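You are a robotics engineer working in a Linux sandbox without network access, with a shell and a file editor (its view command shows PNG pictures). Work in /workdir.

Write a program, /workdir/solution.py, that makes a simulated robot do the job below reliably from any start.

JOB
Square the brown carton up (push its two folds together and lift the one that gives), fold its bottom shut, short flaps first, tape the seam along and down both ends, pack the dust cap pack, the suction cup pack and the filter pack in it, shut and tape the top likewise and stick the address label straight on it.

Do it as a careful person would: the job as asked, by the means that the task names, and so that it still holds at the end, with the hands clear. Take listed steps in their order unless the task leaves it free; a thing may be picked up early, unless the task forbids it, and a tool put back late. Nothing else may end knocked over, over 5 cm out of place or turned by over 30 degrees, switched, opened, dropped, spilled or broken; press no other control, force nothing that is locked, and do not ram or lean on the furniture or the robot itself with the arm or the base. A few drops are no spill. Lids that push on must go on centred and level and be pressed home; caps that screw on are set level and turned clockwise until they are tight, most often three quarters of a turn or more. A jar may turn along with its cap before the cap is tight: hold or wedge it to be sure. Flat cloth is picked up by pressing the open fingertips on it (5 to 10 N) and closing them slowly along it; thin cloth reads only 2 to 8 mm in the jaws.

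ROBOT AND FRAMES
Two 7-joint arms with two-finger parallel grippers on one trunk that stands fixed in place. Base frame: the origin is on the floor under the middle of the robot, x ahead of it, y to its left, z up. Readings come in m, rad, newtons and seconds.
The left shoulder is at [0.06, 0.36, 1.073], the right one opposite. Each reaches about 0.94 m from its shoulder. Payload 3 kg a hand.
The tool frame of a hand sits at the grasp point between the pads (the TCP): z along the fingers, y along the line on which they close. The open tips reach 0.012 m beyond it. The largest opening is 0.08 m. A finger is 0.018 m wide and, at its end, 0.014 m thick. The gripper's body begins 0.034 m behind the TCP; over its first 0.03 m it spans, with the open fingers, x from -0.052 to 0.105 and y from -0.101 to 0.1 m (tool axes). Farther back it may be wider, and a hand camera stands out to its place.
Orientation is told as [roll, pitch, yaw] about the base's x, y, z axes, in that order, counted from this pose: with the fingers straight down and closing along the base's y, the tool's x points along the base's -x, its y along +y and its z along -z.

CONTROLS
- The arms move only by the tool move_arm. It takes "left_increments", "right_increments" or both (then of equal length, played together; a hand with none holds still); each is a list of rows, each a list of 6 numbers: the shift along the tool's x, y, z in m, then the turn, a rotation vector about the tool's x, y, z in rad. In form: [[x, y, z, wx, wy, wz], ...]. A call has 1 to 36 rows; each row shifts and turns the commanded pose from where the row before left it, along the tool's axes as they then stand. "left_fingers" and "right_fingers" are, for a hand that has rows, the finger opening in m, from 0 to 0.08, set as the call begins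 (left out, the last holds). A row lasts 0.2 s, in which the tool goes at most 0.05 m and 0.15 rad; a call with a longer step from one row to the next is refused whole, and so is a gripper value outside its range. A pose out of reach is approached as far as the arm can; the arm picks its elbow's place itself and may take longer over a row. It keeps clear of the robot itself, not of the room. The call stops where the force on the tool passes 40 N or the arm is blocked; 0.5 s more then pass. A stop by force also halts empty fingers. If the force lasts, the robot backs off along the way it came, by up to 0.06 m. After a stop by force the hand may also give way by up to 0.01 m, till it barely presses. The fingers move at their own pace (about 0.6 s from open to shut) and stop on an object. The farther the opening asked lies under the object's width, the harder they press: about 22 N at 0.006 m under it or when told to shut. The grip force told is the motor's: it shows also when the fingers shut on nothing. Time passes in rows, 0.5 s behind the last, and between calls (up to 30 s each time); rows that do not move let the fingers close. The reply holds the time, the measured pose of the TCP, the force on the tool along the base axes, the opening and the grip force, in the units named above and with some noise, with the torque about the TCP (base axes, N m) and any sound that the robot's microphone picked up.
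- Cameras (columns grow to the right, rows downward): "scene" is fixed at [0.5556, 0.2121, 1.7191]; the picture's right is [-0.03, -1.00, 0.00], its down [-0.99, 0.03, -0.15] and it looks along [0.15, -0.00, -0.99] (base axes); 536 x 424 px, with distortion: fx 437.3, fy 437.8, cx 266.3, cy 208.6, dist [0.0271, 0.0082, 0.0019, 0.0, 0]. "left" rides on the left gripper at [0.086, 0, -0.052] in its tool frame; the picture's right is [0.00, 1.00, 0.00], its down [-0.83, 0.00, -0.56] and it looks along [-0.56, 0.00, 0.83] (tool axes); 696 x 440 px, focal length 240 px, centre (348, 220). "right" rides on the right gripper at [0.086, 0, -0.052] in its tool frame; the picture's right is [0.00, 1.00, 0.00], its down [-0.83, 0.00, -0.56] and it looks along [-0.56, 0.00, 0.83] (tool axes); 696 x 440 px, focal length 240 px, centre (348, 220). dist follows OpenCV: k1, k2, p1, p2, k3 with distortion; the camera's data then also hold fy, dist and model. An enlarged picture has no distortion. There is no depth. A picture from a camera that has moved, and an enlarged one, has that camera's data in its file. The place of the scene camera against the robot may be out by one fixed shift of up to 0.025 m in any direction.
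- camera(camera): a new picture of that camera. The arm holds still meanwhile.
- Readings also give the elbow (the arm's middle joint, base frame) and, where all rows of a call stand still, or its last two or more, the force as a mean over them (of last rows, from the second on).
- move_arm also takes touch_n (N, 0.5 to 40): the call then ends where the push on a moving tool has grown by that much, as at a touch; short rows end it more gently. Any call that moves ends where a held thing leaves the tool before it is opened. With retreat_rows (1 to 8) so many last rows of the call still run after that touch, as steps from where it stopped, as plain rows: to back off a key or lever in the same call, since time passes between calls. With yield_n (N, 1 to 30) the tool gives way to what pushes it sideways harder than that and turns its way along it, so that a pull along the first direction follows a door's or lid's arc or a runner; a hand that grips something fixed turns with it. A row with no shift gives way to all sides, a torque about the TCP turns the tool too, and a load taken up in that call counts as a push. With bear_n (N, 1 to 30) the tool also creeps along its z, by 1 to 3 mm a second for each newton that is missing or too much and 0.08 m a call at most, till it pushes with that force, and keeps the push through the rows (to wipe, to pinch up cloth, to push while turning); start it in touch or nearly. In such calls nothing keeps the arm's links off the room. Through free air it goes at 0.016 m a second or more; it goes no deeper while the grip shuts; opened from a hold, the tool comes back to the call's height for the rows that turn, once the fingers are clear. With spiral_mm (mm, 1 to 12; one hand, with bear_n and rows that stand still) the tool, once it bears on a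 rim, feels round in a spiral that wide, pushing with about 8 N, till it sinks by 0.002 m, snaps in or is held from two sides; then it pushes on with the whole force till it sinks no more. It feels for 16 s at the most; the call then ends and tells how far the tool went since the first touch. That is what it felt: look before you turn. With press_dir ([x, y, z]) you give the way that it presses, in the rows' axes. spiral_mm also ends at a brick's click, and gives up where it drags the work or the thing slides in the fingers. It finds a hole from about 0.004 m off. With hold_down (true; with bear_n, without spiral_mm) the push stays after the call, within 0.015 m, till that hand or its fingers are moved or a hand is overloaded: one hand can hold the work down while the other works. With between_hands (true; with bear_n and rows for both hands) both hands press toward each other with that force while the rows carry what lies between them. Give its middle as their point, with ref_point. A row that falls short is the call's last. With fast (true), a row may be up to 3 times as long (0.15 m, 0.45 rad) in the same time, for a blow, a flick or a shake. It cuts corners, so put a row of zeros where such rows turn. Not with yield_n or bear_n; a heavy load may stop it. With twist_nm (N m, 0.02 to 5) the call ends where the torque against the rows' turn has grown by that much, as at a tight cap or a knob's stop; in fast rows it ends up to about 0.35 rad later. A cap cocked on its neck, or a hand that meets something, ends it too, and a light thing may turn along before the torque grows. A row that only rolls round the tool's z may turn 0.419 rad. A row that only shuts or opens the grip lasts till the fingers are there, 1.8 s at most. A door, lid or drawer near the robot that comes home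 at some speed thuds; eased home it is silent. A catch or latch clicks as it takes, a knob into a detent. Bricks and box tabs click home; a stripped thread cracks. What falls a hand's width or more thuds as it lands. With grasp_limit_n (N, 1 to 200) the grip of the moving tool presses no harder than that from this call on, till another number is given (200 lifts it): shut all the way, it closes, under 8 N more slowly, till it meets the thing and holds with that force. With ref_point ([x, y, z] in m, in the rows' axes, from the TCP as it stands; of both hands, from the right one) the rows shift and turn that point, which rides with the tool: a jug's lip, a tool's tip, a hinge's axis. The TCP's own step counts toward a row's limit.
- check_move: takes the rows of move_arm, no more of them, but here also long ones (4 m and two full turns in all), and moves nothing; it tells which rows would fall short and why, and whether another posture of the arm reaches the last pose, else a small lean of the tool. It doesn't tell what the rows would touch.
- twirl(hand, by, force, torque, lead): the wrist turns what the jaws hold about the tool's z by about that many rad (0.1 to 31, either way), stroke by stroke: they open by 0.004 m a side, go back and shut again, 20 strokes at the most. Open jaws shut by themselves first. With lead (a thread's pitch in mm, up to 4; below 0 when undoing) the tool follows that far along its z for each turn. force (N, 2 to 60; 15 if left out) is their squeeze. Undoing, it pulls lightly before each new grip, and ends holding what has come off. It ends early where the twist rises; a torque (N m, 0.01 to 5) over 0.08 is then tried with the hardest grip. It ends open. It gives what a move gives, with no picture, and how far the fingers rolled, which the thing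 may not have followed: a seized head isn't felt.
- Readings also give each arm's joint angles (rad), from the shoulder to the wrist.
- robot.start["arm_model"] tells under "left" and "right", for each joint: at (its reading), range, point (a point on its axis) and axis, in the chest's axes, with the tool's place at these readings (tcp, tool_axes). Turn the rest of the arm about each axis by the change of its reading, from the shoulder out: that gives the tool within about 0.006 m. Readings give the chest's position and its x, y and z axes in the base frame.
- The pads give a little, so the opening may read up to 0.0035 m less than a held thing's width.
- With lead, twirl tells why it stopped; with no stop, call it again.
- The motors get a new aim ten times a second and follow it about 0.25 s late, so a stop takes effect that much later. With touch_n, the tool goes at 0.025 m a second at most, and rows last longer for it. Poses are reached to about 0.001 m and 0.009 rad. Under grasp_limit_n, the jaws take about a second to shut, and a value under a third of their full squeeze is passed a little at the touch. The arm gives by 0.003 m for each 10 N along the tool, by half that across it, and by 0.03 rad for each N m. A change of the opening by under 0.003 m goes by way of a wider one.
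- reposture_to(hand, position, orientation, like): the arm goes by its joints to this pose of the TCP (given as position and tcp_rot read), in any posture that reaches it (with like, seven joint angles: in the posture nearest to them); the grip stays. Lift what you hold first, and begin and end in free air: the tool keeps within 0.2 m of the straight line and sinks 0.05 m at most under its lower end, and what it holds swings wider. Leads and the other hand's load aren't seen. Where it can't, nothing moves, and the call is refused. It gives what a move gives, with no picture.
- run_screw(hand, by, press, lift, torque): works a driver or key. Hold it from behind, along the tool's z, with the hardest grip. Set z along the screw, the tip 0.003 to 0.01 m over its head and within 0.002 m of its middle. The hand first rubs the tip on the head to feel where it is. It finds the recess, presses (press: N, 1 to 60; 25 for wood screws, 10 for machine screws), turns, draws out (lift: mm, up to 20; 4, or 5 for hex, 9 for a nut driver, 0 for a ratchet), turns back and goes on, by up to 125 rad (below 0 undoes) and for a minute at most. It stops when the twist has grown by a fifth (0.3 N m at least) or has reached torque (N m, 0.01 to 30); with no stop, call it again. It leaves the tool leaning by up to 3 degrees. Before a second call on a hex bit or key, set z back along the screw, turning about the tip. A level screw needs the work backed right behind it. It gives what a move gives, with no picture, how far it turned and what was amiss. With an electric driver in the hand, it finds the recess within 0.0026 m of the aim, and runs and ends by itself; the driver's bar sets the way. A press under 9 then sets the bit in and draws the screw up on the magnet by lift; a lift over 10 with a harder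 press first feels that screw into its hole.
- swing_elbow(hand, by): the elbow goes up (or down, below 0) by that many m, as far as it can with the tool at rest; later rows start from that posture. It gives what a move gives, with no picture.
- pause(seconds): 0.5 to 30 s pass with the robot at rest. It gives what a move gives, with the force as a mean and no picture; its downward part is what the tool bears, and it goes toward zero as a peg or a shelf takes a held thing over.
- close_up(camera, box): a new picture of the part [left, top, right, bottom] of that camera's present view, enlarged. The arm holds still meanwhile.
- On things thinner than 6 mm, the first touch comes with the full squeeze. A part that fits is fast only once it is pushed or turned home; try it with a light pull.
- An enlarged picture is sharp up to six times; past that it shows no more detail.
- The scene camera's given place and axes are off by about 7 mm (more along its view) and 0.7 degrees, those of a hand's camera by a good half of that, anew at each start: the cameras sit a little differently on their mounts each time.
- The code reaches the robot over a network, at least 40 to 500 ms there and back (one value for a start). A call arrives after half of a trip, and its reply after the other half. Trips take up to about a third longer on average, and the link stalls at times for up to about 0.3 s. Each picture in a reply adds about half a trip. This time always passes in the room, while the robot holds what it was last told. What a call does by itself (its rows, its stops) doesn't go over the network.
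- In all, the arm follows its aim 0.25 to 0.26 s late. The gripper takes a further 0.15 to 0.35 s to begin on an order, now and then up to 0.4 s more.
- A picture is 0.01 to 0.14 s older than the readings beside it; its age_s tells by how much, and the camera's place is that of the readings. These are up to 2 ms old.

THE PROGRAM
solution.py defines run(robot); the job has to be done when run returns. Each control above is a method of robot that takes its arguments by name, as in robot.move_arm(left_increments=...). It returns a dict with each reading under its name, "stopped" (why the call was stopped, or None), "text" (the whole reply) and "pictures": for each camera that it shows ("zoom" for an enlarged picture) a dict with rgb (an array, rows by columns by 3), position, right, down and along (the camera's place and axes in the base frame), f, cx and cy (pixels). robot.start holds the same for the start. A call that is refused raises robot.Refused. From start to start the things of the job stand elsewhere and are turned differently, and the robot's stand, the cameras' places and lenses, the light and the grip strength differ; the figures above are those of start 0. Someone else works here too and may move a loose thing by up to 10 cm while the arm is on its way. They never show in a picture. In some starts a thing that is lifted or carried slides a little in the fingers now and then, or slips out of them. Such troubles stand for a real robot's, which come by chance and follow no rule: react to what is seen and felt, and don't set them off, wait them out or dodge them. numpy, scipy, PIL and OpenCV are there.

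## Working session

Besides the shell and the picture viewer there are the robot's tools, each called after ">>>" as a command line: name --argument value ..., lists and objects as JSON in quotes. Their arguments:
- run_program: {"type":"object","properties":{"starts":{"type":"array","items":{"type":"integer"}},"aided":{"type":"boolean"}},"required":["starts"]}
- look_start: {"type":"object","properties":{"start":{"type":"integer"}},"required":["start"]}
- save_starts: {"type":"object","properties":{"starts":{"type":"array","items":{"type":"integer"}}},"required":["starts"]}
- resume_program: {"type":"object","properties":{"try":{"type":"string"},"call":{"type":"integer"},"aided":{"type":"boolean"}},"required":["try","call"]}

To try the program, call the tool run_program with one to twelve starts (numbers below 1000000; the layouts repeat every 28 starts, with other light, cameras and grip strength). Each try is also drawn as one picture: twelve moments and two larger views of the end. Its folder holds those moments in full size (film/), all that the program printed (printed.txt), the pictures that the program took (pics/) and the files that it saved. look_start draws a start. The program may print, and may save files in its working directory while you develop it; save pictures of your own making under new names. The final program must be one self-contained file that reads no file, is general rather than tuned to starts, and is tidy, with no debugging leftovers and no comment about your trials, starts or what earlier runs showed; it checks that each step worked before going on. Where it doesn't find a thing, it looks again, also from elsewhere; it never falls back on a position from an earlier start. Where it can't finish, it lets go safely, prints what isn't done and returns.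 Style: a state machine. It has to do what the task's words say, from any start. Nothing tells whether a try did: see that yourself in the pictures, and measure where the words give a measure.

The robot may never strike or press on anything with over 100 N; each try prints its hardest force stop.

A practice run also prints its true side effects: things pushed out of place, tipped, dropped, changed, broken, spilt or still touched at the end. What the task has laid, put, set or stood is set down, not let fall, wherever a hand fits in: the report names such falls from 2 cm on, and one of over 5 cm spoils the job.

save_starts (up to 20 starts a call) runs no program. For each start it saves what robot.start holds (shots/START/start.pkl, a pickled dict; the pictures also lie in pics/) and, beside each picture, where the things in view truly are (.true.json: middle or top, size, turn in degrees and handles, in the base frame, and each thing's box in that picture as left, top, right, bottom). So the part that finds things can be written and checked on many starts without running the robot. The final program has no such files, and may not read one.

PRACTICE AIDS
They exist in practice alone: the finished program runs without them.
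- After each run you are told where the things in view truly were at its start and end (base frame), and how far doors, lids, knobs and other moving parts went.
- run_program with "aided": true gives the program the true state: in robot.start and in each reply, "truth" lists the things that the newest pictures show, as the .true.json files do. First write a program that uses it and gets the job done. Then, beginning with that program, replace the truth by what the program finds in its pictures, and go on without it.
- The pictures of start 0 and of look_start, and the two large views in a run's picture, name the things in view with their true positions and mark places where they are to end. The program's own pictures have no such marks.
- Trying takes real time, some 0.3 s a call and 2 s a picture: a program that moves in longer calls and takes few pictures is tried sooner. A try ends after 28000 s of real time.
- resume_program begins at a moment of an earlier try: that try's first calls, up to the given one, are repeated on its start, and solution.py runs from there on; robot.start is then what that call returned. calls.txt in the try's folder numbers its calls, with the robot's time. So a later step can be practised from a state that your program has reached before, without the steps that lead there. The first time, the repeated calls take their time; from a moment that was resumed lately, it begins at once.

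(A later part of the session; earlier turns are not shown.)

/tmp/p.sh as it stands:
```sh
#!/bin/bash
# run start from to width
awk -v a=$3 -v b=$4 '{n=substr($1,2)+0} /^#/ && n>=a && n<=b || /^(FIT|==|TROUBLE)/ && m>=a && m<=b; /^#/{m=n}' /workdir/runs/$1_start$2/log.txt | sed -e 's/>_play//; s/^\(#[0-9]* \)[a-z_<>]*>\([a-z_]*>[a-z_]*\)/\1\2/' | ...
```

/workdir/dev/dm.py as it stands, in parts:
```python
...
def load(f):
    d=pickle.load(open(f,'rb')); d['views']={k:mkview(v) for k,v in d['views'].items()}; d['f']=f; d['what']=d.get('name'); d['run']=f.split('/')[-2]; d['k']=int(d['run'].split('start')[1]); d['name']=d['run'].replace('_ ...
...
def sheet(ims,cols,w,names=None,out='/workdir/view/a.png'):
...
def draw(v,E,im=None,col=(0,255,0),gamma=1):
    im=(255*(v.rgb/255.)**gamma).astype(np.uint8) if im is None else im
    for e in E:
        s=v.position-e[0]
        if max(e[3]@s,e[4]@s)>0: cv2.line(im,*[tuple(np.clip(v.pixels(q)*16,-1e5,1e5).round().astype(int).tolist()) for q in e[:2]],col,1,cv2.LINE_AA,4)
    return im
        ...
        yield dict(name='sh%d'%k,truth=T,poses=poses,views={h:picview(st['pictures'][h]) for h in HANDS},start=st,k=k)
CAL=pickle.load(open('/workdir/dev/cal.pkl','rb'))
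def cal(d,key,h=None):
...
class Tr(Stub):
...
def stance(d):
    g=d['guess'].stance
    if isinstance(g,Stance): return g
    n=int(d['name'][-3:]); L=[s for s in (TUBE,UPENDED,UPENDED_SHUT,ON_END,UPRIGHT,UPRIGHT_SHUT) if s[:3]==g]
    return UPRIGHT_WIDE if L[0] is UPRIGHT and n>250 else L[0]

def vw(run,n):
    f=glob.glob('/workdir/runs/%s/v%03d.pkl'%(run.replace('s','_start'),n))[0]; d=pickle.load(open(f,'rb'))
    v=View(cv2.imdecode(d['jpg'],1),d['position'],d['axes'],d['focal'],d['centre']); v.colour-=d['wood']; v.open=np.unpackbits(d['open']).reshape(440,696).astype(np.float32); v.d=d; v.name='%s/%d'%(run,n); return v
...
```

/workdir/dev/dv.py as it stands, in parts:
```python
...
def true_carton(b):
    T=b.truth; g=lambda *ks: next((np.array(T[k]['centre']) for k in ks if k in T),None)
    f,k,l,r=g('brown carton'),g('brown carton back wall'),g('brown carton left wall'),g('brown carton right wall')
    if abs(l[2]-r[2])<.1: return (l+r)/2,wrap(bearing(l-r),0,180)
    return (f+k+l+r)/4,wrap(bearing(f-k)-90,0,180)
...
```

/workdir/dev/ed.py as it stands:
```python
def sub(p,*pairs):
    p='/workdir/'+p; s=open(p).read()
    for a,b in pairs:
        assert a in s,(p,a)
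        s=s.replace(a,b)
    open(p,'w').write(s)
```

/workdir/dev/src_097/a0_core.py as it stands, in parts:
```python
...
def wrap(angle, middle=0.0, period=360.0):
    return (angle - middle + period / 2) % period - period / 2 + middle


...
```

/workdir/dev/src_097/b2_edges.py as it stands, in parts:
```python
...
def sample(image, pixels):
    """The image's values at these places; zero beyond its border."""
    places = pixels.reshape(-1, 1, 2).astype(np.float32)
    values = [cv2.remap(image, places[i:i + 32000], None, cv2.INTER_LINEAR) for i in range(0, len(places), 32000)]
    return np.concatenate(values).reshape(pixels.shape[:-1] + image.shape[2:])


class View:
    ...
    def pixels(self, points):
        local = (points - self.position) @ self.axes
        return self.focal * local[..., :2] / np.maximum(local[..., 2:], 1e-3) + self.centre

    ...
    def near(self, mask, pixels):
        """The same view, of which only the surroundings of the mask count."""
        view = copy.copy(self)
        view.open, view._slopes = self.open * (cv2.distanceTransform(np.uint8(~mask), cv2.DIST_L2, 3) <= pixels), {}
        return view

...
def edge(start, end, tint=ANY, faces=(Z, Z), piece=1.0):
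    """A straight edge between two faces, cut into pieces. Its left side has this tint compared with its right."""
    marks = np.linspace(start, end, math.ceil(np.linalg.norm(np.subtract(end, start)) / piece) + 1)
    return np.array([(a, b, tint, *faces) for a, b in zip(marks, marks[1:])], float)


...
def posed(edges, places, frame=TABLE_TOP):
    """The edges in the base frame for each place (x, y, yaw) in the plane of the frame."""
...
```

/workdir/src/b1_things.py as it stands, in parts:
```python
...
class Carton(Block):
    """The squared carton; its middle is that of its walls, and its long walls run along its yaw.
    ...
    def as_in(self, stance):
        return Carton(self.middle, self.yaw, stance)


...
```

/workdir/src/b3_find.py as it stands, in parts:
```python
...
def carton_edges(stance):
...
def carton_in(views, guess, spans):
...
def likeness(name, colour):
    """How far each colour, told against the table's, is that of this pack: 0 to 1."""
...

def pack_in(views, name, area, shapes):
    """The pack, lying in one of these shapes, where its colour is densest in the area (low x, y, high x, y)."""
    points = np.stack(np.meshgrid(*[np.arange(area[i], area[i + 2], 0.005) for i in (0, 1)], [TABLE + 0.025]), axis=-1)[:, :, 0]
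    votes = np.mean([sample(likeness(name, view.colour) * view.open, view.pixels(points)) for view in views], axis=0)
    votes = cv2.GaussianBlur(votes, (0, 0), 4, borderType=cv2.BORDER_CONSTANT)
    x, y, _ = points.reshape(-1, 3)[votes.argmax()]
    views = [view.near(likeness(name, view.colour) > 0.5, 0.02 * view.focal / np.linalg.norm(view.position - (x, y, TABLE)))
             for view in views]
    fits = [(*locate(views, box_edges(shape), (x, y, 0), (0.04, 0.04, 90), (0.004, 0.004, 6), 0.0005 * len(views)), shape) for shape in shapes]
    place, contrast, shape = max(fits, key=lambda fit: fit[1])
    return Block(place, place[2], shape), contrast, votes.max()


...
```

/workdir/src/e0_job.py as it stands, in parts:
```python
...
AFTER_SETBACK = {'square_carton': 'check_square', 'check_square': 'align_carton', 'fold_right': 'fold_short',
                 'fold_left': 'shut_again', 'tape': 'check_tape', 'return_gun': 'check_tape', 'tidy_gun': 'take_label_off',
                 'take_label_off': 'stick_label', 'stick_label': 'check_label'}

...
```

```bash
cd /workdir; cat dev/ed.py; python3 - <<'E'
import sys; sys.path.insert(0,'/workdir/dev')
from ed import sub
sub('src/b3_find.py',('''def pack_in(views, name, area, shapes):''','''class Patch(namedtuple('Patch', 'view mask')):
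    """A view in which a box's outline counts against it where the box's colour, given by the mask, goes on beyond it."""

    def contrast(self, edges, blur):
        start, end, _, face, other_face = np.moveaxis(edges, -2, 0)
        sight = self.view.position - start
        outline = (face * sight).sum(axis=-1) * (other_face * sight).sum(axis=-1) < 0
        beyond = np.linspace(start, end, 5)[1:-1] + (0.004 + blur) * (face + other_face)
        return self.view.contrast(edges, blur) - outline * sample(self.mask, self.view.pixels(beyond)).mean(axis=0)


def pack_in(views, name, area, shapes):'''),
('''    votes = np.mean([sample(likeness(name, view.colour) * view.open, view.pixels(points)) for view in views], axis=0)
''','''    patches = [Patch(view, likeness(name, view.colour) * view.open) for view in views]
    votes = np.mean([sample(mask, view.pixels(points)) for view, mask in patches], axis=0)
'''),
('''    views = [view.near(likeness(name, view.colour) > 0.5, 0.02 * view.focal / np.linalg.norm(view.position - (x, y, TABLE)))
             for view in views]
''','''    views = [Patch(view.near(mask > 0.5, 0.02 * view.focal / np.linalg.norm(view.position - (x, y, TABLE))), mask) for view, mask in patches]
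'''))
E
cat > /tmp/a.py <<'E'
import sys; sys.path.insert(0,'/workdir/dev')
from dm import *
ims=[];names=[]
for n in (444,445):
    v=vw('101s131',n); ims.append(v.rgb); names.append(v.name)
for n in (444,445):
    v=vw('101s131',n); ims.append(draw(v,posed(carton_edges(UPRIGHT_AJAR),np.array([[.649,.145,32.3]]))[0])); names.append(v.name)
sheet(ims,2,696,names)
for k,t in v.d['truth'].items(): print(t)
E
cd /tmp; python3 a.py; grep -n "STOP" /workdir/runs/101_start131/log.txt | cut -c1-200
```

```text
def sub(p,*pairs):
    p='/workdir/'+p; s=open(p).read()
    for a,b in pairs:
        assert a in s,(p,a)
        s=s.replace(a,b)
    open(p,'w').write(s)
{'name': 'brown carton', 'centre': [0.576, 0.259, 0.79], 'size': [0.22, 0.096, 0.004], 'yaw': 31.0, 'tilt': 90, 'foot_top_z': [0.742, 0.838]}
{'name': 'dust cap pack', 'centre': [0.681, 0.225, 0.767], 'size': [0.085, 0.052, 0.04], 'yaw': -54.0, 'tilt': 0, 'foot_top_z': [0.747, 0.787]}
{'name': 'brown carton inside', 'top': [0.616, 0.193, 0.748], 'size': [0.208, 0.138], 'yaw': 31.0}
{'name': 'suction cup pack', 'centre': [0.614, 0.197, 0.761], 'size': [0.08, 0.05, 0.036], 'yaw': -61.0, 'tilt': 0, 'foot_top_z': [0.743, 0.779]}
{'name': 'filter pack', 'centre': [0.613, 0.196, 0.795], 'size': [0.09, 0.048, 0.032], 'yaw': 121.0, 'tilt': 0, 'foot_top_z': [0.779, 0.811]}
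{'name': 'address label', 'centre': [0.885, -0.027, 0.815], 'size': [0.076, 0.114, 0.0], 'yaw': -97.0, 'tilt': 0, 'foot_top_z': [0.814, 0.816]}
{'name': 'brown carton left bottom flap', 'centre': [0.554, 0.158, 0.745], 'handles': [[0.592, 0.154, 0.745]], 'moves': 'turns', 'axis': [0.54, -0.84, 0.0], 'pivot': [0.522, 0.137, 0.746], 'now': 89.7, 'shut_open': [90.0, 0.0]}
{'name': 'brown carton front bottom flap', 'centre': [0.596, 0.226, 0.742], 'handles': [[0.581, 0.183, 0.742]], 'moves': 'turns', 'axis': [-0.86, -0.51, 0.0], 'pivot': [0.576, 0.259, 0.742], 'now': 90.0, 'shut_open': [90.0, 0.0]}
{'name': 'label feeder', 'centre': [0.911, -0.03, 0.777], 'size': [0.12, 0.118, 0.075], 'yaw': -97.0, 'tilt': 0, 'foot_top_z': [0.74, 0.815]}
{'name': 'brown carton back bottom flap', 'centre': [0.64, 0.163, 0.742], 'handles': [[0.655, 0.207, 0.742]], 'moves': 'turns', 'axis': [0.86, 0.51, 0.0], 'pivot': [0.66, 0.13, 0.742], 'now': 90.0, 'shut_open': [90.0, 0.0]}
{'name': 'brown carton left wall', 'centre': [0.522, 0.137, 0.79], 'moves': 'turns', 'axis': [0.0, 0.0, -1.0], 'pivot': [0.564, 0.075, 0.79], 'now': 88.0, 'shut_open': [90.0, 0.0]}
{'name': 'brown carton right wall', 'centre': [0.714, 0.252, 0.79], 'moves': 'turns', 'axis': [0.0, 0.0, -1.0], 'pivot': [0.672, 0.314, 0.79], 'now': 88.0, 'shut_open': [90.0, 0.0]}
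{'name': 'brown carton right bottom flap', 'centre': [0.682, 0.231, 0.745], 'handles': [[0.644, 0.235, 0.745]], 'moves': 'turns', 'axis': [-0.54, 0.84, 0.0], 'pivot': [0.714, 0.252, 0.746], 'now': 89.7, 'shut_open': [90.0, 0.0]}
{'name': 'brown carton right top flap', 'centre': [0.682, 0.232, 0.834], 'handles': [[0.657, 0.215, 0.834]], 'moves': 'turns', 'axis': [0.54, -0.84, 0.0], 'pivot': [0.714, 0.252, 0.834], 'now': 90.0, 'shut_open': [90.0, 0.0]}
{'name': 'brown carton back wall', 'centre': [0.66, 0.13, 0.79], 'moves': 'turns', 'axis': [0.0, 0.0, -1.0], 'pivot': [0.753, 0.188, 0.79], 'now': 92.0, 'shut_open': [90.0, 0.0]}
{'name': 'brown carton back top flap', 'centre': [0.64, 0.163, 0.838], 'handles': [[0.625, 0.188, 0.838]], 'moves': 'turns', 'axis': [-0.86, -0.51, 0.0], 'pivot': [0.66, 0.13, 0.838], 'now': 90.3, 'shut_open': [90.0, 0.0]}
{'name': 'red tape gun', 'centre': [0.741, 0.649, 0.769], 'size': [0.307, 0.125, 0.058], 'yaw': -22.0, 'tilt': 0, 'foot_top_z': [0.74, 0.798], 'handles': [[0.648, 0.668, 0.769]]}
{'name': 'brown carton left top flap', 'centre': [0.554, 0.158, 0.834], 'handles': [[0.579, 0.174, 0.834]], 'moves': 'turns', 'axis': [-0.54, 0.84, 0.0], 'pivot': [0.522, 0.137, 0.834], 'now': 90.0, 'shut_open': [90.0, 0.0]}
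{'name': 'brown carton front top flap', 'centre': [0.596, 0.226, 0.838], 'handles': [[0.611, 0.201, 0.838]], 'moves': 'turns', 'axis': [0.86, 0.51, 0.0], 'pivot': [0.576, 0.259, 0.838], 'now': 90.2, 'shut_open': [90.0, 0.0]}
{'name': 'carton leaflet', 'centre': [0.971, 0.293, 0.873], 'size': [0.42, 0.193, 0.265], 'yaw': -98.0, 'tilt': 0, 'foot_top_z': [0.74, 1.005]}
110:#84 square_carton>push_open>lift L(635 394 880) F(0.4 2.6 0.4) g79.9 R(627 80 761) F(-0.8 -2.9 4.9) g40.3 STOP stopped in row 3 (right hand): the force on the tool passed its limit  {lw=26}
```

View /workdir/view/a.png

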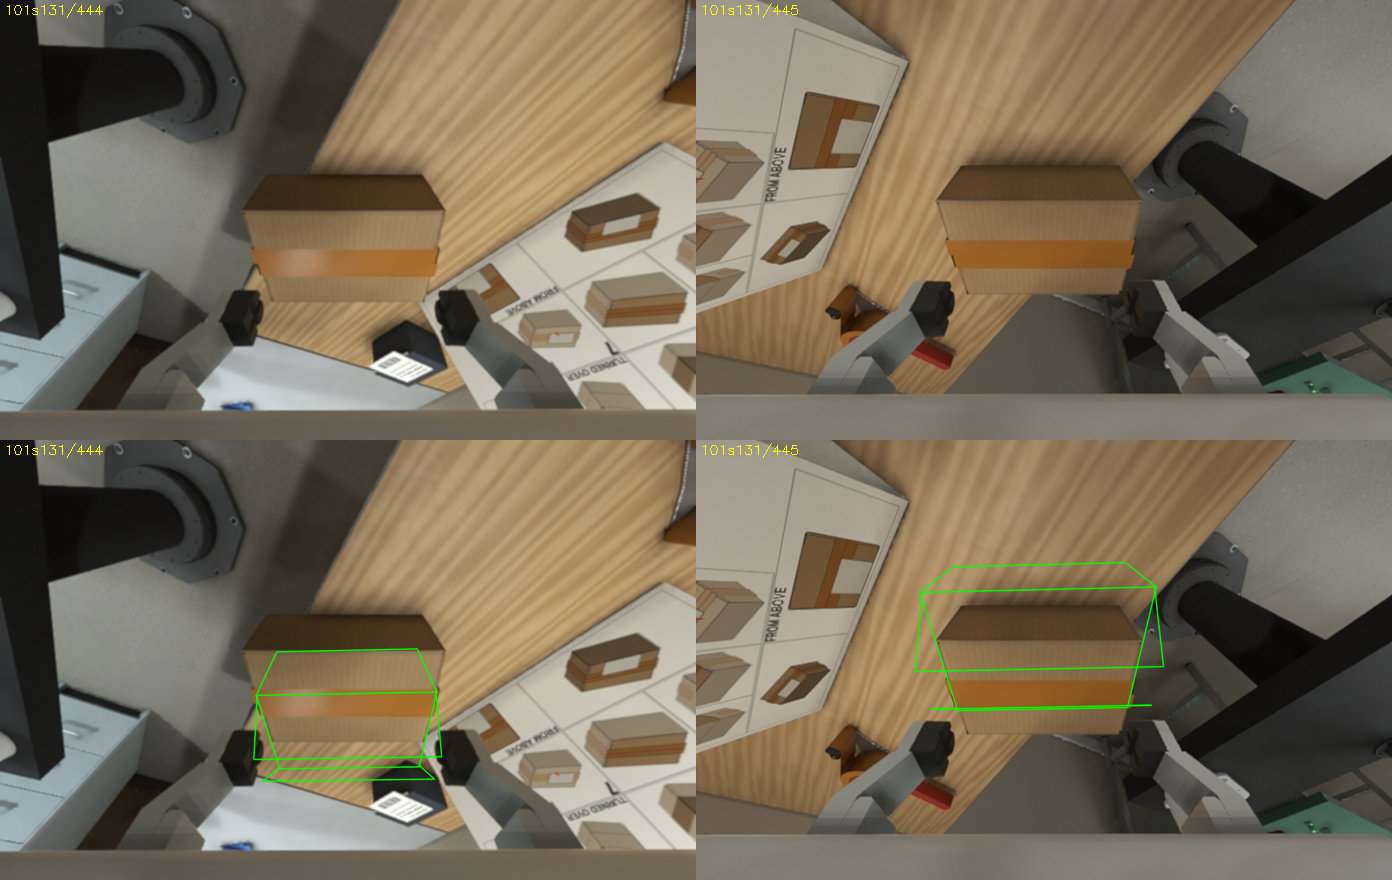

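```bash
cd /workdir; cat > /tmp/a.py <<'E'
import sys; sys.path.insert(0,'/workdir/dev')
from dm import *
import dv
_ce=dv.carton_edges
def ce(st):
    e=_ce(st)
    if st.top=='taped': e=np.vstack([e]+[edge(vec(s*0.105,s*0.024,st.size[2]),vec(-s*0.105,s*0.024,st.size[2]),YELLOWER/2,piece=0.12) for s in (-1,1)])
    return e
dv.carton_edges=ce
cases=[]
for f in sorted(glob.glob('/workdir/runs/*/log.txt')):
    run=f.split('/')[-2]
    if run<'095': continue
    st='';seen=set()
    for l in open(f):
        if l.startswith('=='): st=l.split()[2]; first=True
        m=re.match(r'FIT #(\d+) carton_in  2 ',l)
        if m and first and st in('check_tape','check_label'): cases.append((run.replace('_start','s'),int(m[1]),st)); first=False
part=int(sys.argv[1]); out=[]
for run,n,st in cases[part::2]:
    try: V=[vw(run,n-1),vw(run,n)]
    except Exception: continue
    d=V[1].d; C=d['carton']; T=Carton(*true_carton(Tr(d)),C.stance); r=[]
    for top in ('ajar','shut','plain','taped'):
        p,c=carton_in(V,C.as_in(C.stance._replace(top=top)),NEAR); r.append([*((p.middle-T.middle)@T.axes)[:2]*1000,wrap(p.yaw-T.yaw,0,180),c])
    out.append((run,n,st,r))
pickle.dump(out,open('/tmp/pk%d.pkl'%part,'wb'))
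E
cd /tmp; (python3 a.py 0 & python3 a.py 1; wait); cat > b.py <<'E'
import pickle,numpy as np
np.set_printoptions(precision=2,suppress=True,linewidth=200)
o=pickle.load(open('/tmp/pk0.pkl','rb'))+pickle.load(open('/tmp/pk1.pkl','rb')); A=np.array([x[3] for x in o]); print(len(o))
for k in range(4):
    e=np.hypot(A[:,k,0],A[:,k,1]); print(np.percentile(e,[50,90,97,100]),np.percentile(abs(A[:,k,2]),[50,90,97,100]),np.percentile(A[:,k,3],[0,2,10,50]))
for x in o:
    r=np.array(x[3])
    if np.hypot(*r[3,:2])>5 or r[3,3]<r[0,3]+.04: print(*x[:3],*r)
E
python3 b.py; cd /workdir; /tmp/p.sh 101 131 76 92 260; /tmp/p.sh 101 139 420 445 220
```

```text
77
[ 1.63  4.06 56.8  58.38] [0.23 0.65 0.93 1.41] [0.19 0.2  0.22 0.24]
[1.41 3.51 3.95 5.97] [0.22 0.82 1.35 3.15] [0.16 0.16 0.18 0.21]
[1.45 2.53 3.63 4.04] [0.17 0.55 0.69 2.15] [0.23 0.23 0.25 0.28]
[1.43 2.49 3.85 4.08] [0.19 0.48 0.92 2.93] [0.22 0.23 0.26 0.3 ]
095s100 201 check_tape [ 1.    0.13 -0.34  0.28] [ 0.99  0.39 -0.32  0.24] [ 0.8   0.35 -0.3   0.3 ] [ 0.8   0.24 -0.39  0.3 ]
095s107 184 check_tape [-0.27 -0.62 -0.46  0.28] [-0.68 -0.73 -0.15  0.24] [-0.05 -0.94  0.58  0.29] [-0.16 -0.87  0.47  0.3 ]
097s100 281 check_tape [ 1.24 -0.19 -0.2   0.27] [ 1.05  0.1  -0.08  0.23] [ 1.18  0.12 -0.04  0.28] [ 1.05  0.1  -0.08  0.31]
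097s112 259 check_tape [ 0.78  0.95 -0.03  0.29] [0.74 1.32 0.01 0.23] [0.82 1.19 0.07 0.31] [0.77 1.3  0.14 0.32]
097s116 196 check_tape [-0.3   0.83 -0.25  0.28] [-0.32  0.83  0.33  0.23] [-0.26  0.9   0.35  0.28] [-0.11  1.14  0.38  0.3 ]
097s124 230 check_tape [0.16 0.26 0.05 0.26] [0.24 0.13 0.29 0.23] [0.32 0.09 0.22 0.28] [0.44 0.27 0.34 0.3 ]
101s128 201 check_tape [-0.03  0.08 -0.59  0.29] [-0.26 -0.   -0.42  0.24] [ 0.17 -0.27 -0.12  0.31] [ 0.1   0.04 -0.12  0.32]
101s130 215 check_tape [ 0.59 -0.87 -0.31  0.25] [ 0.62 -0.44 -0.28  0.2 ] [ 0.56 -1.07 -0.17  0.26] [ 0.51 -0.63 -0.06  0.28]
101s131 445 check_tape [  1.09 -58.37   1.41   0.2 ] [2.17 2.7  0.21 0.16] [ 0.84  0.76 -2.15  0.23] [ 0.58 -3.69  0.32  0.23]
101s131 481 check_tape [ -2.13 -56.81   0.73   0.19] [ 1.76  3.17 -0.11  0.16] [1.61 2.93 0.07 0.23] [ 1.75 -2.52  2.75  0.23]
101s131 517 check_tape [  0.67 -56.87   0.94   0.2 ] [ 1.71  3.13 -0.15  0.17] [-2.59  2.72  0.12  0.23] [ 0.49 -3.87  0.49  0.23]
101s133 224 check_tape [-1.05 -0.8  -0.36  0.29] [-1.04 -0.3  -0.26  0.24] [-1.04 -0.42 -0.17  0.3 ] [-1.06 -0.21 -0.19  0.32]
101s138 210 check_tape [ 0.41 -0.43 -0.22  0.28] [-0.13 -0.31 -0.17  0.23] [-0.14 -0.37 -0.13  0.31] [-0.14 -0.37 -0.04  0.32]
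095s23 185 check_tape [-0.08 -2.17 -0.22  0.26] [-0.16 -1.44 -0.45  0.21] [-0.21 -1.53 -0.47  0.27] [-0.3  -1.75 -0.29  0.28]
097s107 193 check_tape [-0.75 -1.08 -0.17  0.28] [-0.68 -1.23 -0.28  0.23] [ 0.   -1.22  0.43  0.29] [-0.12 -0.98  0.26  0.3 ]
097s117 242 check_tape [ 1.04  0.24 -0.21  0.25] [ 0.94  0.41 -0.63  0.22] [ 0.7   0.46 -0.53  0.26] [ 0.72  0.37 -0.36  0.27]
101s129 244 check_tape [-0.6  -0.64 -0.09  0.27] [-0.5  -0.46 -0.01  0.22] [-0.58 -0.85  0.14  0.28] [-0.58 -0.4   0.13  0.3 ]
101s131 229 check_tape [ 2.3  -5.81  0.23  0.21] [ 1.67  2.08 -0.09  0.18] [ 2.22  2.26 -0.02  0.23] [1.67 1.26 0.13 0.22]
101s131 463 check_tape [  1.42 -56.6    0.73   0.2 ] [ 2.22  3.51 -0.4   0.16] [1.85 3.15 0.19 0.23] [ 0.91 -3.85  0.36  0.23]
101s131 499 check_tape [  1.24 -56.63   0.15   0.2 ] [1.94 3.25 0.49 0.16] [1.73 3.12 0.5  0.23] [ 1.93 -1.94  2.93  0.23]
101s136 221 check_tape [-0.07 -2.19  0.3   0.27] [-0.1  -1.59  0.12  0.23] [-0.18 -1.57  0.13  0.28] [-0.07 -1.39  0.43  0.3 ]
#76 push_open>lift L(635 423 768) F(0.9 10.5 1.1) g79.9 R(625 83 758) F(-0.9 -10.4 1.8) g40.3
#77 push_open>lift L(634 420 776) F(0.6 11.5 -0.1) g79.9 R(625 82 758) F(-0.8 -11.8 1.4) g40.3
#78 push_open>lift L(635 418 788) F(0.8 16.0 0.6) g80.0 R(625 81 759) F(-1.6 -13.6 2.3) g40.3
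#79 push_open>lift L(634 416 801) F(1.5 18.9 1.5) g80.0 R(626 80 759) F(-1.8 -16.4 2.2) g40.3
#80 push_open>lift L(635 413 813) F(0.8 17.8 2.2) g80.0 R(626 79 759) F(-2.5 -17.2 2.3) g40.3 {lw=13}
#81 push_open>lift L(635 410 827) F(1.7 18.3 4.3) g80.0 R(626 79 759) F(-2.3 -17.9 2.2) g40.3 {lw=16}
#82 push_open>lift L(635 406 842) F(1.1 14.5 3.6) g79.9 R(626 79 759) F(-2.1 -16.3 2.1) g40.3 {lw=20}
#83 push_open>lift L(634 400 862) F(2.0 11.9 5.3) g79.9 R(626 80 759) F(-0.9 -14.7 2.9) g40.3 {lw=25}
#84 push_open>lift L(635 394 880) F(0.4 2.6 0.4) g79.9 R(627 80 761) F(-0.8 -2.9 4.9) g40.3 STOP stopped in row 3 (right hand): the force on the tool passed its limit  {lw=26}
#85 square_carton>push_open bear_=6 L(635 392 878) F(0.1 4.2 0.8) g79.9 R(627 79 761) F(-0.1 -2.8 3.2) g40.3 {lw=28}
#86 push_open>lift L(635 388 882) F(0.3 5.8 1.5) g79.9 R(627 79 761) F(-1.1 -3.5 3.3) g40.3 {lw=31}
#87 push_open>lift L(634 372 907) F(0.7 6.1 2.8) g79.9 R(627 79 760) F(-1.2 -5.2 2.3) g40.1 {lw=39}
#88 push_open>lift L(633 349 930) F(0.6 6.2 5.2) g79.9 R(627 78 760) F(-0.8 -6.2 2.5) g40.0 {lw=47}
#89 push_open>lift L(633 324 950) F(0.0 4.6 2.9) g79.9 R(627 78 761) F(-1.3 -6.7 4.0) g40.0 {lw=56}
#90 push_open>lift L(632 295 963) F(-0.7 5.3 5.0) g79.9 R(628 76 762) F(-2.3 -8.1 5.5) g40.0 {lw=65}
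#91 push_open>lift L(632 268 971) F(-0.3 4.4 6.8) g79.9 R(628 76 762) F(0.3 -9.8 6.0) g40.2 {lw=72}
#92 push_open>lift L(630 244 976) F(-0.6 1.3 4.7) g79.9 R(628 78 762) F(0.1 -6.2 5.0) g39.7 {lw=80}
#420 round_edge>roll bear_=6.77 L(110 -1 42) F(0.8 0.1 8.9) g24.5 T0.92 R(43 -71 63) F(-0.6 1.5 13.0) g49.7
#421 round_edge>roll bear_=6.75 L(112 1 40) F(0.4 0.8 9.2) g24.9 T1.03 R(43 -71 63) F(-0.6 1.4 12.9) g49.7
#422 round_edge>roll bear_=6.85 L(114 0 38) F(0.3 1.1 9.9) g25.3 T1.13 R(43 -71 63) F(-0.7 1.4 13.3) g49.7
#423 round_edge>roll bear_=6.89 L(117 1 36) F(0.6 0.6 10.1) g25.7 T1.12 R(43 -71 63) F(-0.6 1.0 13.4) g49.7
#424 round_edge>roll bear_=6.82 L(120 -1 34) F(0.5 0.8 10.1) g25.8 T1.18 R(43 -71 63) F(-0.8 1.1 12.8) g49.7
#425 round_edge>roll bear_=6.85 L(123 -1 32) F(-0.1 0.9 10.2) g26.0 T1.18 R(43 -71 63) F(-0.3 1.3 13.3) g49.7
#426 round_edge>roll bear_=6.99 L(127 0 29) F(-0.0 0.1 9.7) g26.7 T1.22 R(43 -71 63) F(-0.8 1.2 12.9) g49.7
#427 round_edge>roll bear_=6.97 L(129 0 28) F(-0.0 0.4 10.5) g27.0 T1.32 R(43 -71 63) F(-2.2 0.4 14.8) g50.3
#428 round_edge>roll bear_=6.98 L(131 0 27) F(-0.7 0.7 10.2) g27.1 T1.30 R(43 -71 63) F(-2.5 0.2 14.9) g50.3
#429 round_edge>roll bear_=7.13 L(136 0 26) F(0.8 1.0 11.6) g27.3 T1.41 R(43 -71 63) F(-2.3 0.7 14.8) g50.3
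#430 round_edge>roll bear_=6.81 L(139 1 25) F(0.5 1.8 10.2) g27.3 T1.22 R(43 -71 63) F(-2.3 0.3 14.6) g50.3
#431 round_edge>roll bear_=6.85 L(140 2 24) F(-1.2 3.3 11.1) g27.5 T1.64 R(43 -71 63) F(-1.9 0.1 14.7) g50.3
#432 round_edge>roll bear_=7.25 L(151 -3 8) F(1.1 0.3 2.1) g24.6 T-0.28 R(43 -71 63) F(-1.3 0.9 13.9) g49.9
#433 round_edge>roll bear_=5.66 L(114 0 -22) F(6.0 -0.3 4.1) g23.7 T-0.43 R(43 -71 63) F(-0.8 0.9 13.4) g49.9 heard: snap, rip
#434 round_edge>roll bear_=4.92 L(117 5 -22) F(4.2 14.5 -10.6) g23.0 T-0.67 R(45 -71 64) F(6.4 -0.7 0.1) g49.6 STOP stopped in row 9 (left hand): the force on the tool passed its limit a heard: rip
#435 lay_tape>leave L(138 -3 -21) F(0.0 -0.7 0.4) g22.5 T-0.25 R(44 -72 64) F(-0.7 0.2 3.9) g49.7
#436 lay_tape>leave L(270 221 130) F(-1.4 0.4 0.5) g21.9 T-0.11 R(44 -72 64) F(-0.6 -1.0 3.6) g49.7 heard: snap
TROUBLE #436 tape stopped in row 9 (left hand): the force on the tool passed its limit at 54 N (the readings are from after the stop); the commanded pose is now the measured one
#437 recover>let_go pause L(272 221 130) F(0.1 0.2 0.2) g21.9 T-0.08 R(44 -72 64) F(0.0 0.3 3.2) g49.6
#438 recover>let_go L(272 222 225) F(-0.3 0.9 0.4) g21.9 T-0.06 R(44 -72 64) F(-0.2 -0.7 4.7) g49.7
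#439 let_go>put_gun_down L(476 271 78) F(1.0 -0.1 -0.1) g21.9 T0.27 R(44 -72 64) F(-0.8 0.5 3.3) g49.7
#440 let_go>put_gun_down L(431 203 17) F(0.0 1.4 -0.1) g21.9 T0.24 R(44 -72 64) F(0.2 -0.0 3.6) g49.6
#441 let_go>put_gun_down camera L(431 203 17) F(0.0 1.4 -0.1) g21.9 T0.24 R(44 -72 64) F(0.2 -0.0 3.6) g49.6
FIT #441 handle_in [-3.8  0.   0. ] -7.6  true [-1.7 -1.8 -0.9] -8.0
#442 let_go>put_gun_down L(452 194 19) F(-0.4 -1.2 0.6) g21.9 T0.26
#443 let_go>put_gun_down touch=6 L(452 193 -7) F(-0.2 -0.1 1.1) g21.9 T-0.11
#444 put_gun_down>grip L(452 193 -8) F(0.0 -0.1 3.6) g42.0 T0.02
#445 let_go>put_gun_down L(449 194 139) F(0.0 0.2 3.5) g42.0 T-0.01
```

```bash
cd /workdir; cat src/c0_moves.py
```

```text
# ---------------------------------------------------------------- handling the carton

ASKEW = 25
COVERED = 46  # From this angle on, a long flap presses risen short flaps down instead of jamming on them.

TIP = vec(0, 0, 0.012)
UPPER_EDGE, LOWER_EDGE = vec(-0.009, 0, 0.012), vec(0.009, 0, 0.012)
INNER_EDGE = vec(0, 0.04, 0.0115)
ROLLER = vec(-0.1786, -0.032, 0.004)
GUN_HOLD = Hold(turn=-12)

# Joint angles in which the arms leave each other room while the left one tapes and the right one holds the seam.
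POSTURE = {'left': (-0.2, 0.8, 0.7, 1.4, -0.5, 0.9, -0.4), 'right': (0.35, 0.9, 0.3, 1.0, 0.65, 1.0, -1.52)}
WRIST_TURNED_OVER = (-0.2, 0.6, 0.6, 1.7, -2.55, 0.3, 0.6)


def sliding_way(first, last, fixtures, packs):
    """Places on a way from the first to the last, bowed so that it keeps clear of other things."""
    def way(bow):
        return [Block(first.middle + s * (last.middle - first.middle) + sin(180 * s) * bow,
                      first.yaw + s * (last.yaw - first.yaw), first.size) for s in np.linspace(0, 1, 9)]

    def room(way, block):
        return np.clip(min(block.gap_to(place) for place in way[1:-1]), -0.01, 0.01)

    ways = [way(0 * X)] + [way(size * heading(angle)) for size in (0.015, 0.03) for angle in range(90, 271, 45)]
    return max(ways, key=lambda way: sum(5 * room(way, block) for block in fixtures) + sum(room(way, pack) for pack in packs))


def gun_grasp(gun, up=0.0, hold=GUN_HOLD, along=-0.037):
    return hold.placed(gun.handle(along, up), np.zeros(3), down(wrap(gun.yaw, -25, 180)))


def label_grasp(label, back=0.0, up=0.0):
    R = axes(label.along * cos(30) - Z * sin(30), -label.across)
    return placed(level(label.at(-0.015 - back), TABLE + LABEL[2] + 0.002 + up), vec(0, 0, 0.031), R)


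def on_long_flap(hand, carton, angle, reach=0.055, gap=0.0, slant=43):
    """A fingertip on the outside of that hand's long flap, folded in by the angle, this far from its crease."""
    outward = SIDE[hand] * carton.across
    flap, normal = Z * cos(angle) - outward * sin(angle), outward * cos(angle) + Z * sin(angle)
    R = side_axes(hand, rot(Z, -ASKEW if hand == 'right' else 0) @ carton.across, -Z, slant)
    gap += CARD / 2 + (0.009 * abs(normal @ R[:, 0]) if reach < FLAP else 0)
    point = carton.at(0.038, SIDE[hand] * SHORT / 2, LONG_CREASE) + reach * flap + gap * normal
    return placed(point, TIP + vec(0, -0.014 * np.sign(R[:, 1] @ carton.along), 0), R)


def folding_right_flap(carton, first, last):
    """The right hand's way between these angles of its long flap. Halfway it leans well back, to leave the left hand room."""
    marks = (29, COVERED, 62)
    return [on_long_flap('right', carton, a, np.interp(a, marks, (FLAP, 0.068, 0.06)), 0, np.interp(a, marks, (50, 35, 43)))
            for a in sweep(first, last, 3)]


def spoke(flat, angle):
    """The direction from the flat carton's lower crease to its left fold, once that is lifted by the angle."""
    return Z * sin(angle) - flat.along * cos(angle)


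def both(pose_of, values):
    """The ways of both hands through pose_of(hand, value)."""
    return {hand: [pose_of(hand, value) for value in values] for hand in HANDS}


def sweep(first, last, step):
    return np.linspace(first, last, max(1, math.ceil(abs(last - first) / step)) + 1)[1:]


class Handling(Sight):

    def over_table(self, hand, p, R, height):
        """The pose at this height and well in from the table's edge: things are not carried over the floor."""
        return within_reach(hand, vec(max(p[0], self.table.near + 0.14), p[1], height), R)

    def drag(self, way):
        """Slides the flat carton through these places under the left hand's fingertips."""
        def pose(flat, up):
            creep = np.clip(0.8 * (flat.yaw - way[0].yaw), -20, 20)
            return placed(flat.at(0.025, 0, 0.0045 + up), TIP, down(flat.yaw + 90 + creep))

        self.go('left', pose(way[0], 0.1), pose(way[0], 0.015), fingers=0.08)
        self.shift('left', -0.025 * Z, step=0.002, touch_n=3)
        self.shift('left', 0 * Z, hold=5, bear_n=8, press=-Z)
        up = self.pose('left')[0][2] - pose(way[0], 0)[0][2]
        self.go('left', *[pose(flat, up) for flat in way[1:]], step=0.007, turn=0.03, bear_n=8, press=-Z)
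        self.shift('left', 0.03 * Z, step=0.01)

    def lifter(self, flat, point, tilt):
        """The left hand with the inside of its left fingertip at this point of the carton's left fold."""
        return placed(point, INNER_EDGE, rot(flat.across, -tilt) @ down(flat.yaw + 90))

    def push_open(self, flat):
        """Pushes the folds together and lifts the left one, until its long wall stands nearly upright."""
        def stop(out, up):
            return level(flat.at(FLAT[0] / 2 + out), TABLE + up), rot(flat.across, 48) @ down(flat.yaw)

        def lifter(up):
            return self.lifter(flat, level(flat.at(-FLAT[0] / 2 - 0.012), TABLE + up), 10)

        def lift(first, last):
            start = self.point('left', INNER_EDGE) - LONG * spoke(flat, first)
            push = self.force('left') @ spoke(flat, first)
            require(first < 20 or push > 1, 'the fold slipped off the finger')
            inward = np.clip(0.0006 * (np.interp(last, [16, 28, 80], [20, 9, 7]) - push), -0.004, 0.004)
            self.go('left', *[self.lifter(flat, start + (LONG - inward * (a - first) / (last - first)) * spoke(flat, a),
                                          np.interp(a, [0, 30, 50, 75], [10, 20, 20, 6]))
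                              for a in sweep(first, last, min(2, (last - first) / 3))])

        self.move({'left': [lifter(0.1), lifter(0.012)], 'right': [stop(0.025, 0.15), stop(0.025, 0.025)]},
                  fingers={'left': 0.08, 'right': 0.04})
        for hand, up in (('left', 0.001), ('right', 0.003)):
            self.shift(hand, -0.018 * Z, step=0.001, touch_n=2)
            self.shift(hand, up * Z)
        self.shift_both(lambda h: (0.026 if h == 'left' else -0.011) * flat.along, step=0.003)
        angles = (0, 1, 3, 6, 9, 12, 15, 19, 24, 30, 38, 46, 54, 62, 69, 75)
        for first, last in zip(angles, angles[1:]):
            try:
                lift(first, last)
            except Trouble:
                self.shift('left', 0 * Z, hold=4, bear_n=6, press=-spoke(flat, last))
                lift(min(last - 1, math.degrees(math.asin((self.point('left', INNER_EDGE)[2] - TABLE - 0.006) / LONG))), last)
        self.shift('left', 0 * Z, hold=5, bear_n=8, press=-spoke(flat, 85))
        self.go('right', *[(self.pose('right')[0] + out * flat.along + up * Z, None) for out, up in ((0.025, 0.005), (0.1, 0.12))])

    def bend_walls(self, flat, farthest):
        """Bends the opened carton well past square and keeps it there, so that it springs back to square.

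        The left fingertip rides on the upper left edge; the right hand props the upper right one."""
        def arc(first, last, share=1.0):
            start = self.point('left', INNER_EDGE)
            return [start + LONG * (spoke(flat, a) - spoke(flat, first)) * vec(share, share, 1) for a in sweep(first, last, 1.5)]

        def lifter(points):
            return [self.lifter(flat, point, 6) for point in points]

        def prop(point):
            return placed(point + (SHORT + 0.003) * flat.along, vec(-0.009, 0, 0), side_axes('right', -flat.along, -Z, 42))

        def bear(first, last, newtons):
            self.go('left', *lifter(arc(first, last)), hold=3, bear_n=newtons, press=-spoke(flat, (first + last) / 2))

        def angle():
            return 90 + math.degrees(math.acos(min(1, (self.point('left', INNER_EDGE)[2] - TABLE - 0.002) / LONG)))

        self.go('right', (level(flat.at(0.42), 1.0), side_axes('right', -flat.along, -Z, 60)))
        for first in (82, 92, 102):
            bear(first, first + 10, 6)
        way = arc(angle(), farthest, 0.8)
        self.go('right', prop(way[-1] + 0.04 * flat.along), prop(way[-1]), step=0.02)
        self.go('left', *lifter(way))
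        self.call('pause', seconds=30)
        way = arc(angle(), 122)
        self.move({'left': lifter(way), 'right': [prop(point) for point in way]})
        bear(angle(), 110, 4)
        bear(angle(), 91, 4)
        self.shift('left', 0.012 * Z, step=0.001)
        self.shift('left', 0.08 * Z)

    def carry(self, carton, goal, tip, grip=(0.0, 0.0)):
        """Squeezes the long walls between both hands and sets the carton down at the goal.

        On the way it is tipped away from the robot by `tip` degrees. `grip` is where it is held: along, up."""
        lean = -55 if tip else -10

        def grasp(hand, spread, lean=lean, rise=0.0):
            toward = -Z * cos(lean) - carton.along * sin(lean)
            point = carton.at(grip[0], SIDE[hand] * (SHORT / 2 + CARD / 2 + spread), grip[1] + rise)
            return placed(point, UPPER_EDGE, side_axes(hand, carton.across, toward, 42))

        self.move({h: [grasp(h, 0.06, lean / 2, 0.14), grasp(h, 0.035, rise=0.04), grasp(h, 0.018)] for h in HANDS}, fingers=0.04)
        self.move(both(grasp, [0.003]), step=0.003)
        squeeze = dict(bear_n=7, between_hands=True)
        self.shift_both(lambda h: 0 * Z, hold=10, **squeeze)
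        held = {hand: self.pose(hand) for hand in HANDS}
        width = (self.point('left', UPPER_EDGE) - self.point('right', UPPER_EDGE)) @ carton.across
        require(abs(width - SHORT) < 0.02, 'the carton is not between the hands')

        def carried(hand, state):
            middle, yaw, angle = state
            turn = rot(Z, yaw - carton.yaw) @ rot(carton.across, angle)
            return middle + turn @ (held[hand][0] - carton.middle), turn @ held[hand][1]

        high = TABLE + 0.18 if tip else carton.middle[2] + 0.015
        way = [(level(carton.middle, high), carton.yaw, 0)]
        way += [(level(carton.middle + s * (goal.middle - carton.middle), high),
                 carton.yaw + s * (goal.yaw - carton.yaw), tip * s) for s in sweep(0, 1, 1 / 15)]
        self.move(both(carried, way + [(goal.at(up=0.008), goal.yaw, tip)]), step=0.015, **squeeze)
        for up in (0.003, 0.001, -0.001, -0.003, -0.005, -0.007):
            self.move(both(carried, [(goal.at(up=up), goal.yaw, tip)]), step=0.001, hold=3, **squeeze)
            if self.force('left')[2] + self.force('right')[2] > 2:
                break
        self.shift_both(lambda h: SIDE[h] * 0.012 * goal.across, step=0.003)
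        self.shift_both(lambda h: SIDE[h] * 0.03 * goal.across + 0.09 * Z)

    def fold_short_flaps(self, carton):
        """Each hand bends one short flap in well past level, so that it springs back less."""
        def pose(hand, angle, reach=0.04, gap=0.0):
            outward, lean = SIDE[hand] * carton.along, np.interp(angle, [20, 90], [0, 15])
            R = axes(-Z * cos(lean) - outward * sin(lean), SIDE[hand] * carton.across)
            flap, normal = Z * cos(angle) - outward * sin(angle), outward * cos(angle) + Z * sin(angle)
            gap += CARD / 2 + 0.007 * abs(sin(angle - 90 + lean))
            point = carton.at(SIDE[hand] * LONG / 2, 0, SHORT_CREASE) + reach * flap + gap * normal
            return placed(point, vec(0, -0.047 * np.sign(R[:, 1] @ outward), 0.012), R)

        self.move({h: [(level(self.pose(h)[0], carton.middle[2] + 0.19), None), pose(h, 0, 0.14, 0.014), pose(h, 0, 0.045, 0.014)]
                   for h in HANDS}, fingers=0.08)
        self.move(both(pose, sweep(-5, 124, 5)))
        self.call('pause', seconds=6)
        self.move(both(pose, sweep(124, 55, 8)))
        self.shift_both(lambda h: 0.09 * Z)

    def take_seam_posture(self, carton):
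        """Brings the right hand above its long flap, in the posture that leaves the left arm room."""
        above = within_reach('right', *on_long_flap('right', carton, 0, 0.15, 0.025))
        rising = within_reach('right', level(self.pose('right')[0], above[0][2]), self.pose('right')[1])
        self.move({'left': [(carton.at(0.03, 0.2, 0.19), None)], 'right': [(None, None), rising, above]},
                  fingers={'left': 0.08, 'right': 0.002}, slack=0.03)
        self.take_posture('right', above, POSTURE['right'])

    def cover_short_flaps(self, carton):
        """The left hand keeps the short flaps down until the right long flap covers them.

        That flap is first led by its edge, pressing down, so that the light carton does not slide."""
        def on_edge(angle, gap=0.0):
            return on_long_flap('right', carton, angle, FLAP, gap, 50)

        def holding(up):
            return placed(carton.at(0, 0.052, SHORT_CREASE + CARD / 2 + up), UPPER_EDGE, side_axes('left', carton.across, -Z, 102))

        self.take_seam_posture(carton)
        self.go('right', within_reach('right', *on_long_flap('right', carton, 0, 0.11, 0.025)), on_edge(0, 0.02))
        self.go('left', holding(0.13), holding(0.045), fingers=0.08)
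        self.go('left', holding(-0.002), step=0.004)
        self.go('right', on_edge(0, -0.005), step=0.003)
        self.shift('right', 0 * Z, hold=5, bear_n=10, press=-Z)
        angle = 3
        while angle < 29 and (offset := self.pose('right')[0] - on_edge(angle)[0])[2] > -0.006:
            first, angle = angle, angle + 13
            self.go('right', *[(on_edge(a)[0] + offset, None) for a in sweep(first, angle, 2)],
                    bear_n=10, press=-Z * cos(angle) - carton.across * sin(angle))
        self.go('right', *folding_right_flap(carton, angle, COVERED))
        self.go('left', holding(0.125), step=0.015)

    def shut_right_flap(self, carton, left_angle):
        """The left hand waits behind its own flap, which stands at that angle, while the right one folds on."""
        self.go('left', on_long_flap('left', carton, left_angle, 0.115, 0.035), on_long_flap('left', carton, left_angle, gap=0.015),
                fingers=0.03)
        require(not self.go('right', *folding_right_flap(carton, COVERED, 84), touch_n=20), 'the long flap is jammed')
        self.go('right', *folding_right_flap(carton, 84, 90))
        self.shift('right', 0 * Z, hold=6, bear_n=12, press=-Z, hold_down=True)

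    def shut_left_flap(self, carton, left_angle):
        """The right hand ends on the seam and keeps both flaps shut."""
        self.go('left', *[on_long_flap('left', carton, a) for a in sweep(left_angle - 5, 92, 4)], hold=2)
        self.shift('left', 0 * Z, hold=6, bear_n=15, press=-Z, hold_down=True)
        to_seam = (carton.middle - self.point('right', LOWER_EDGE)) @ carton.across
        self.shift('right', to_seam * carton.across, step=0.003, hold=2, bear_n=5, press=-Z, fingers=0.05)
        self.shift('right', 0 * Z, hold=8, bear_n=13, press=-Z, hold_down=True)
        self.shift('left', 0.02 * Z, step=0.004)
        self.shift('left', 0.1 * Z + 0.12 * carton.across)

    def open_left_flap(self, carton):
        """Bends the left long flap outward to make room for a hand; the right hand steadies the carton."""
        def hook(angle, reach=0.055, gap=0.0):
            flap, normal = Z * cos(angle) + carton.across * sin(angle), Z * sin(angle) - carton.across * cos(angle)
            point = carton.at(-0.02, SHORT / 2, LONG_CREASE) + reach * flap + (CARD / 2 + gap) * normal
            return placed(point, LOWER_EDGE, side_axes('left', carton.across, -Z, 70))

        def pinch(up):
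            return carton.at(-0.03, -SHORT / 2, LONG_CREASE + FLAP + up), down(carton.yaw)

        self.move({'left': [hook(0, 0.13, 0.018), hook(0, 0.055, 0.018)], 'right': [pinch(0.05), pinch(-0.012)]}, fingers=0.03)
        self.grip('right', 0.0)
        self.shift('right', 0 * Z, hold=5, bear_n=6, press=-Z, hold_down=True)
        self.go('left', *[hook(a) for a in sweep(-10, 85, 5)])
        self.call('pause', seconds=5)
        self.go('left', *[hook(a) for a in sweep(85, 35, 10)], hook(35, 0.1, 0.04))
        self.grip('right', 0.03, 3)
        self.shift_both(lambda h: 0.08 * Z + (h == 'left') * 0.12 * carton.across)

    def lower_into(self, carton, along, roll, height):
        """Sets the held pack down in the carton, with the hand rolled toward the far end and its camera over the open flap."""
        R = rot(carton.across, -roll) @ rot(carton.along, 10) @ axes(-Z, carton.across)
        end = level(carton.at(along, 0.001 + 0.004 * roll / 35), height)
        lead = 0.01 * roll / 35 * carton.along
        way = [(level(end + lead, 0.97), R), (level(end + lead, 0.85), R), (level(end, 0.835), R)]
        self.go('left', self.over_table('left', *self.pose('left'), 1.0), (level(end, 1.02), R))
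        self.go('left', way[0])
        self.go('left', *way[1:], step=0.008)
        self.go('left', (end, R), step=0.002, touch_n=3)
        self.grip('left', self.gap('left') + 0.01, 4)
        self.go('left', *way[::-1], step=0.015)
```

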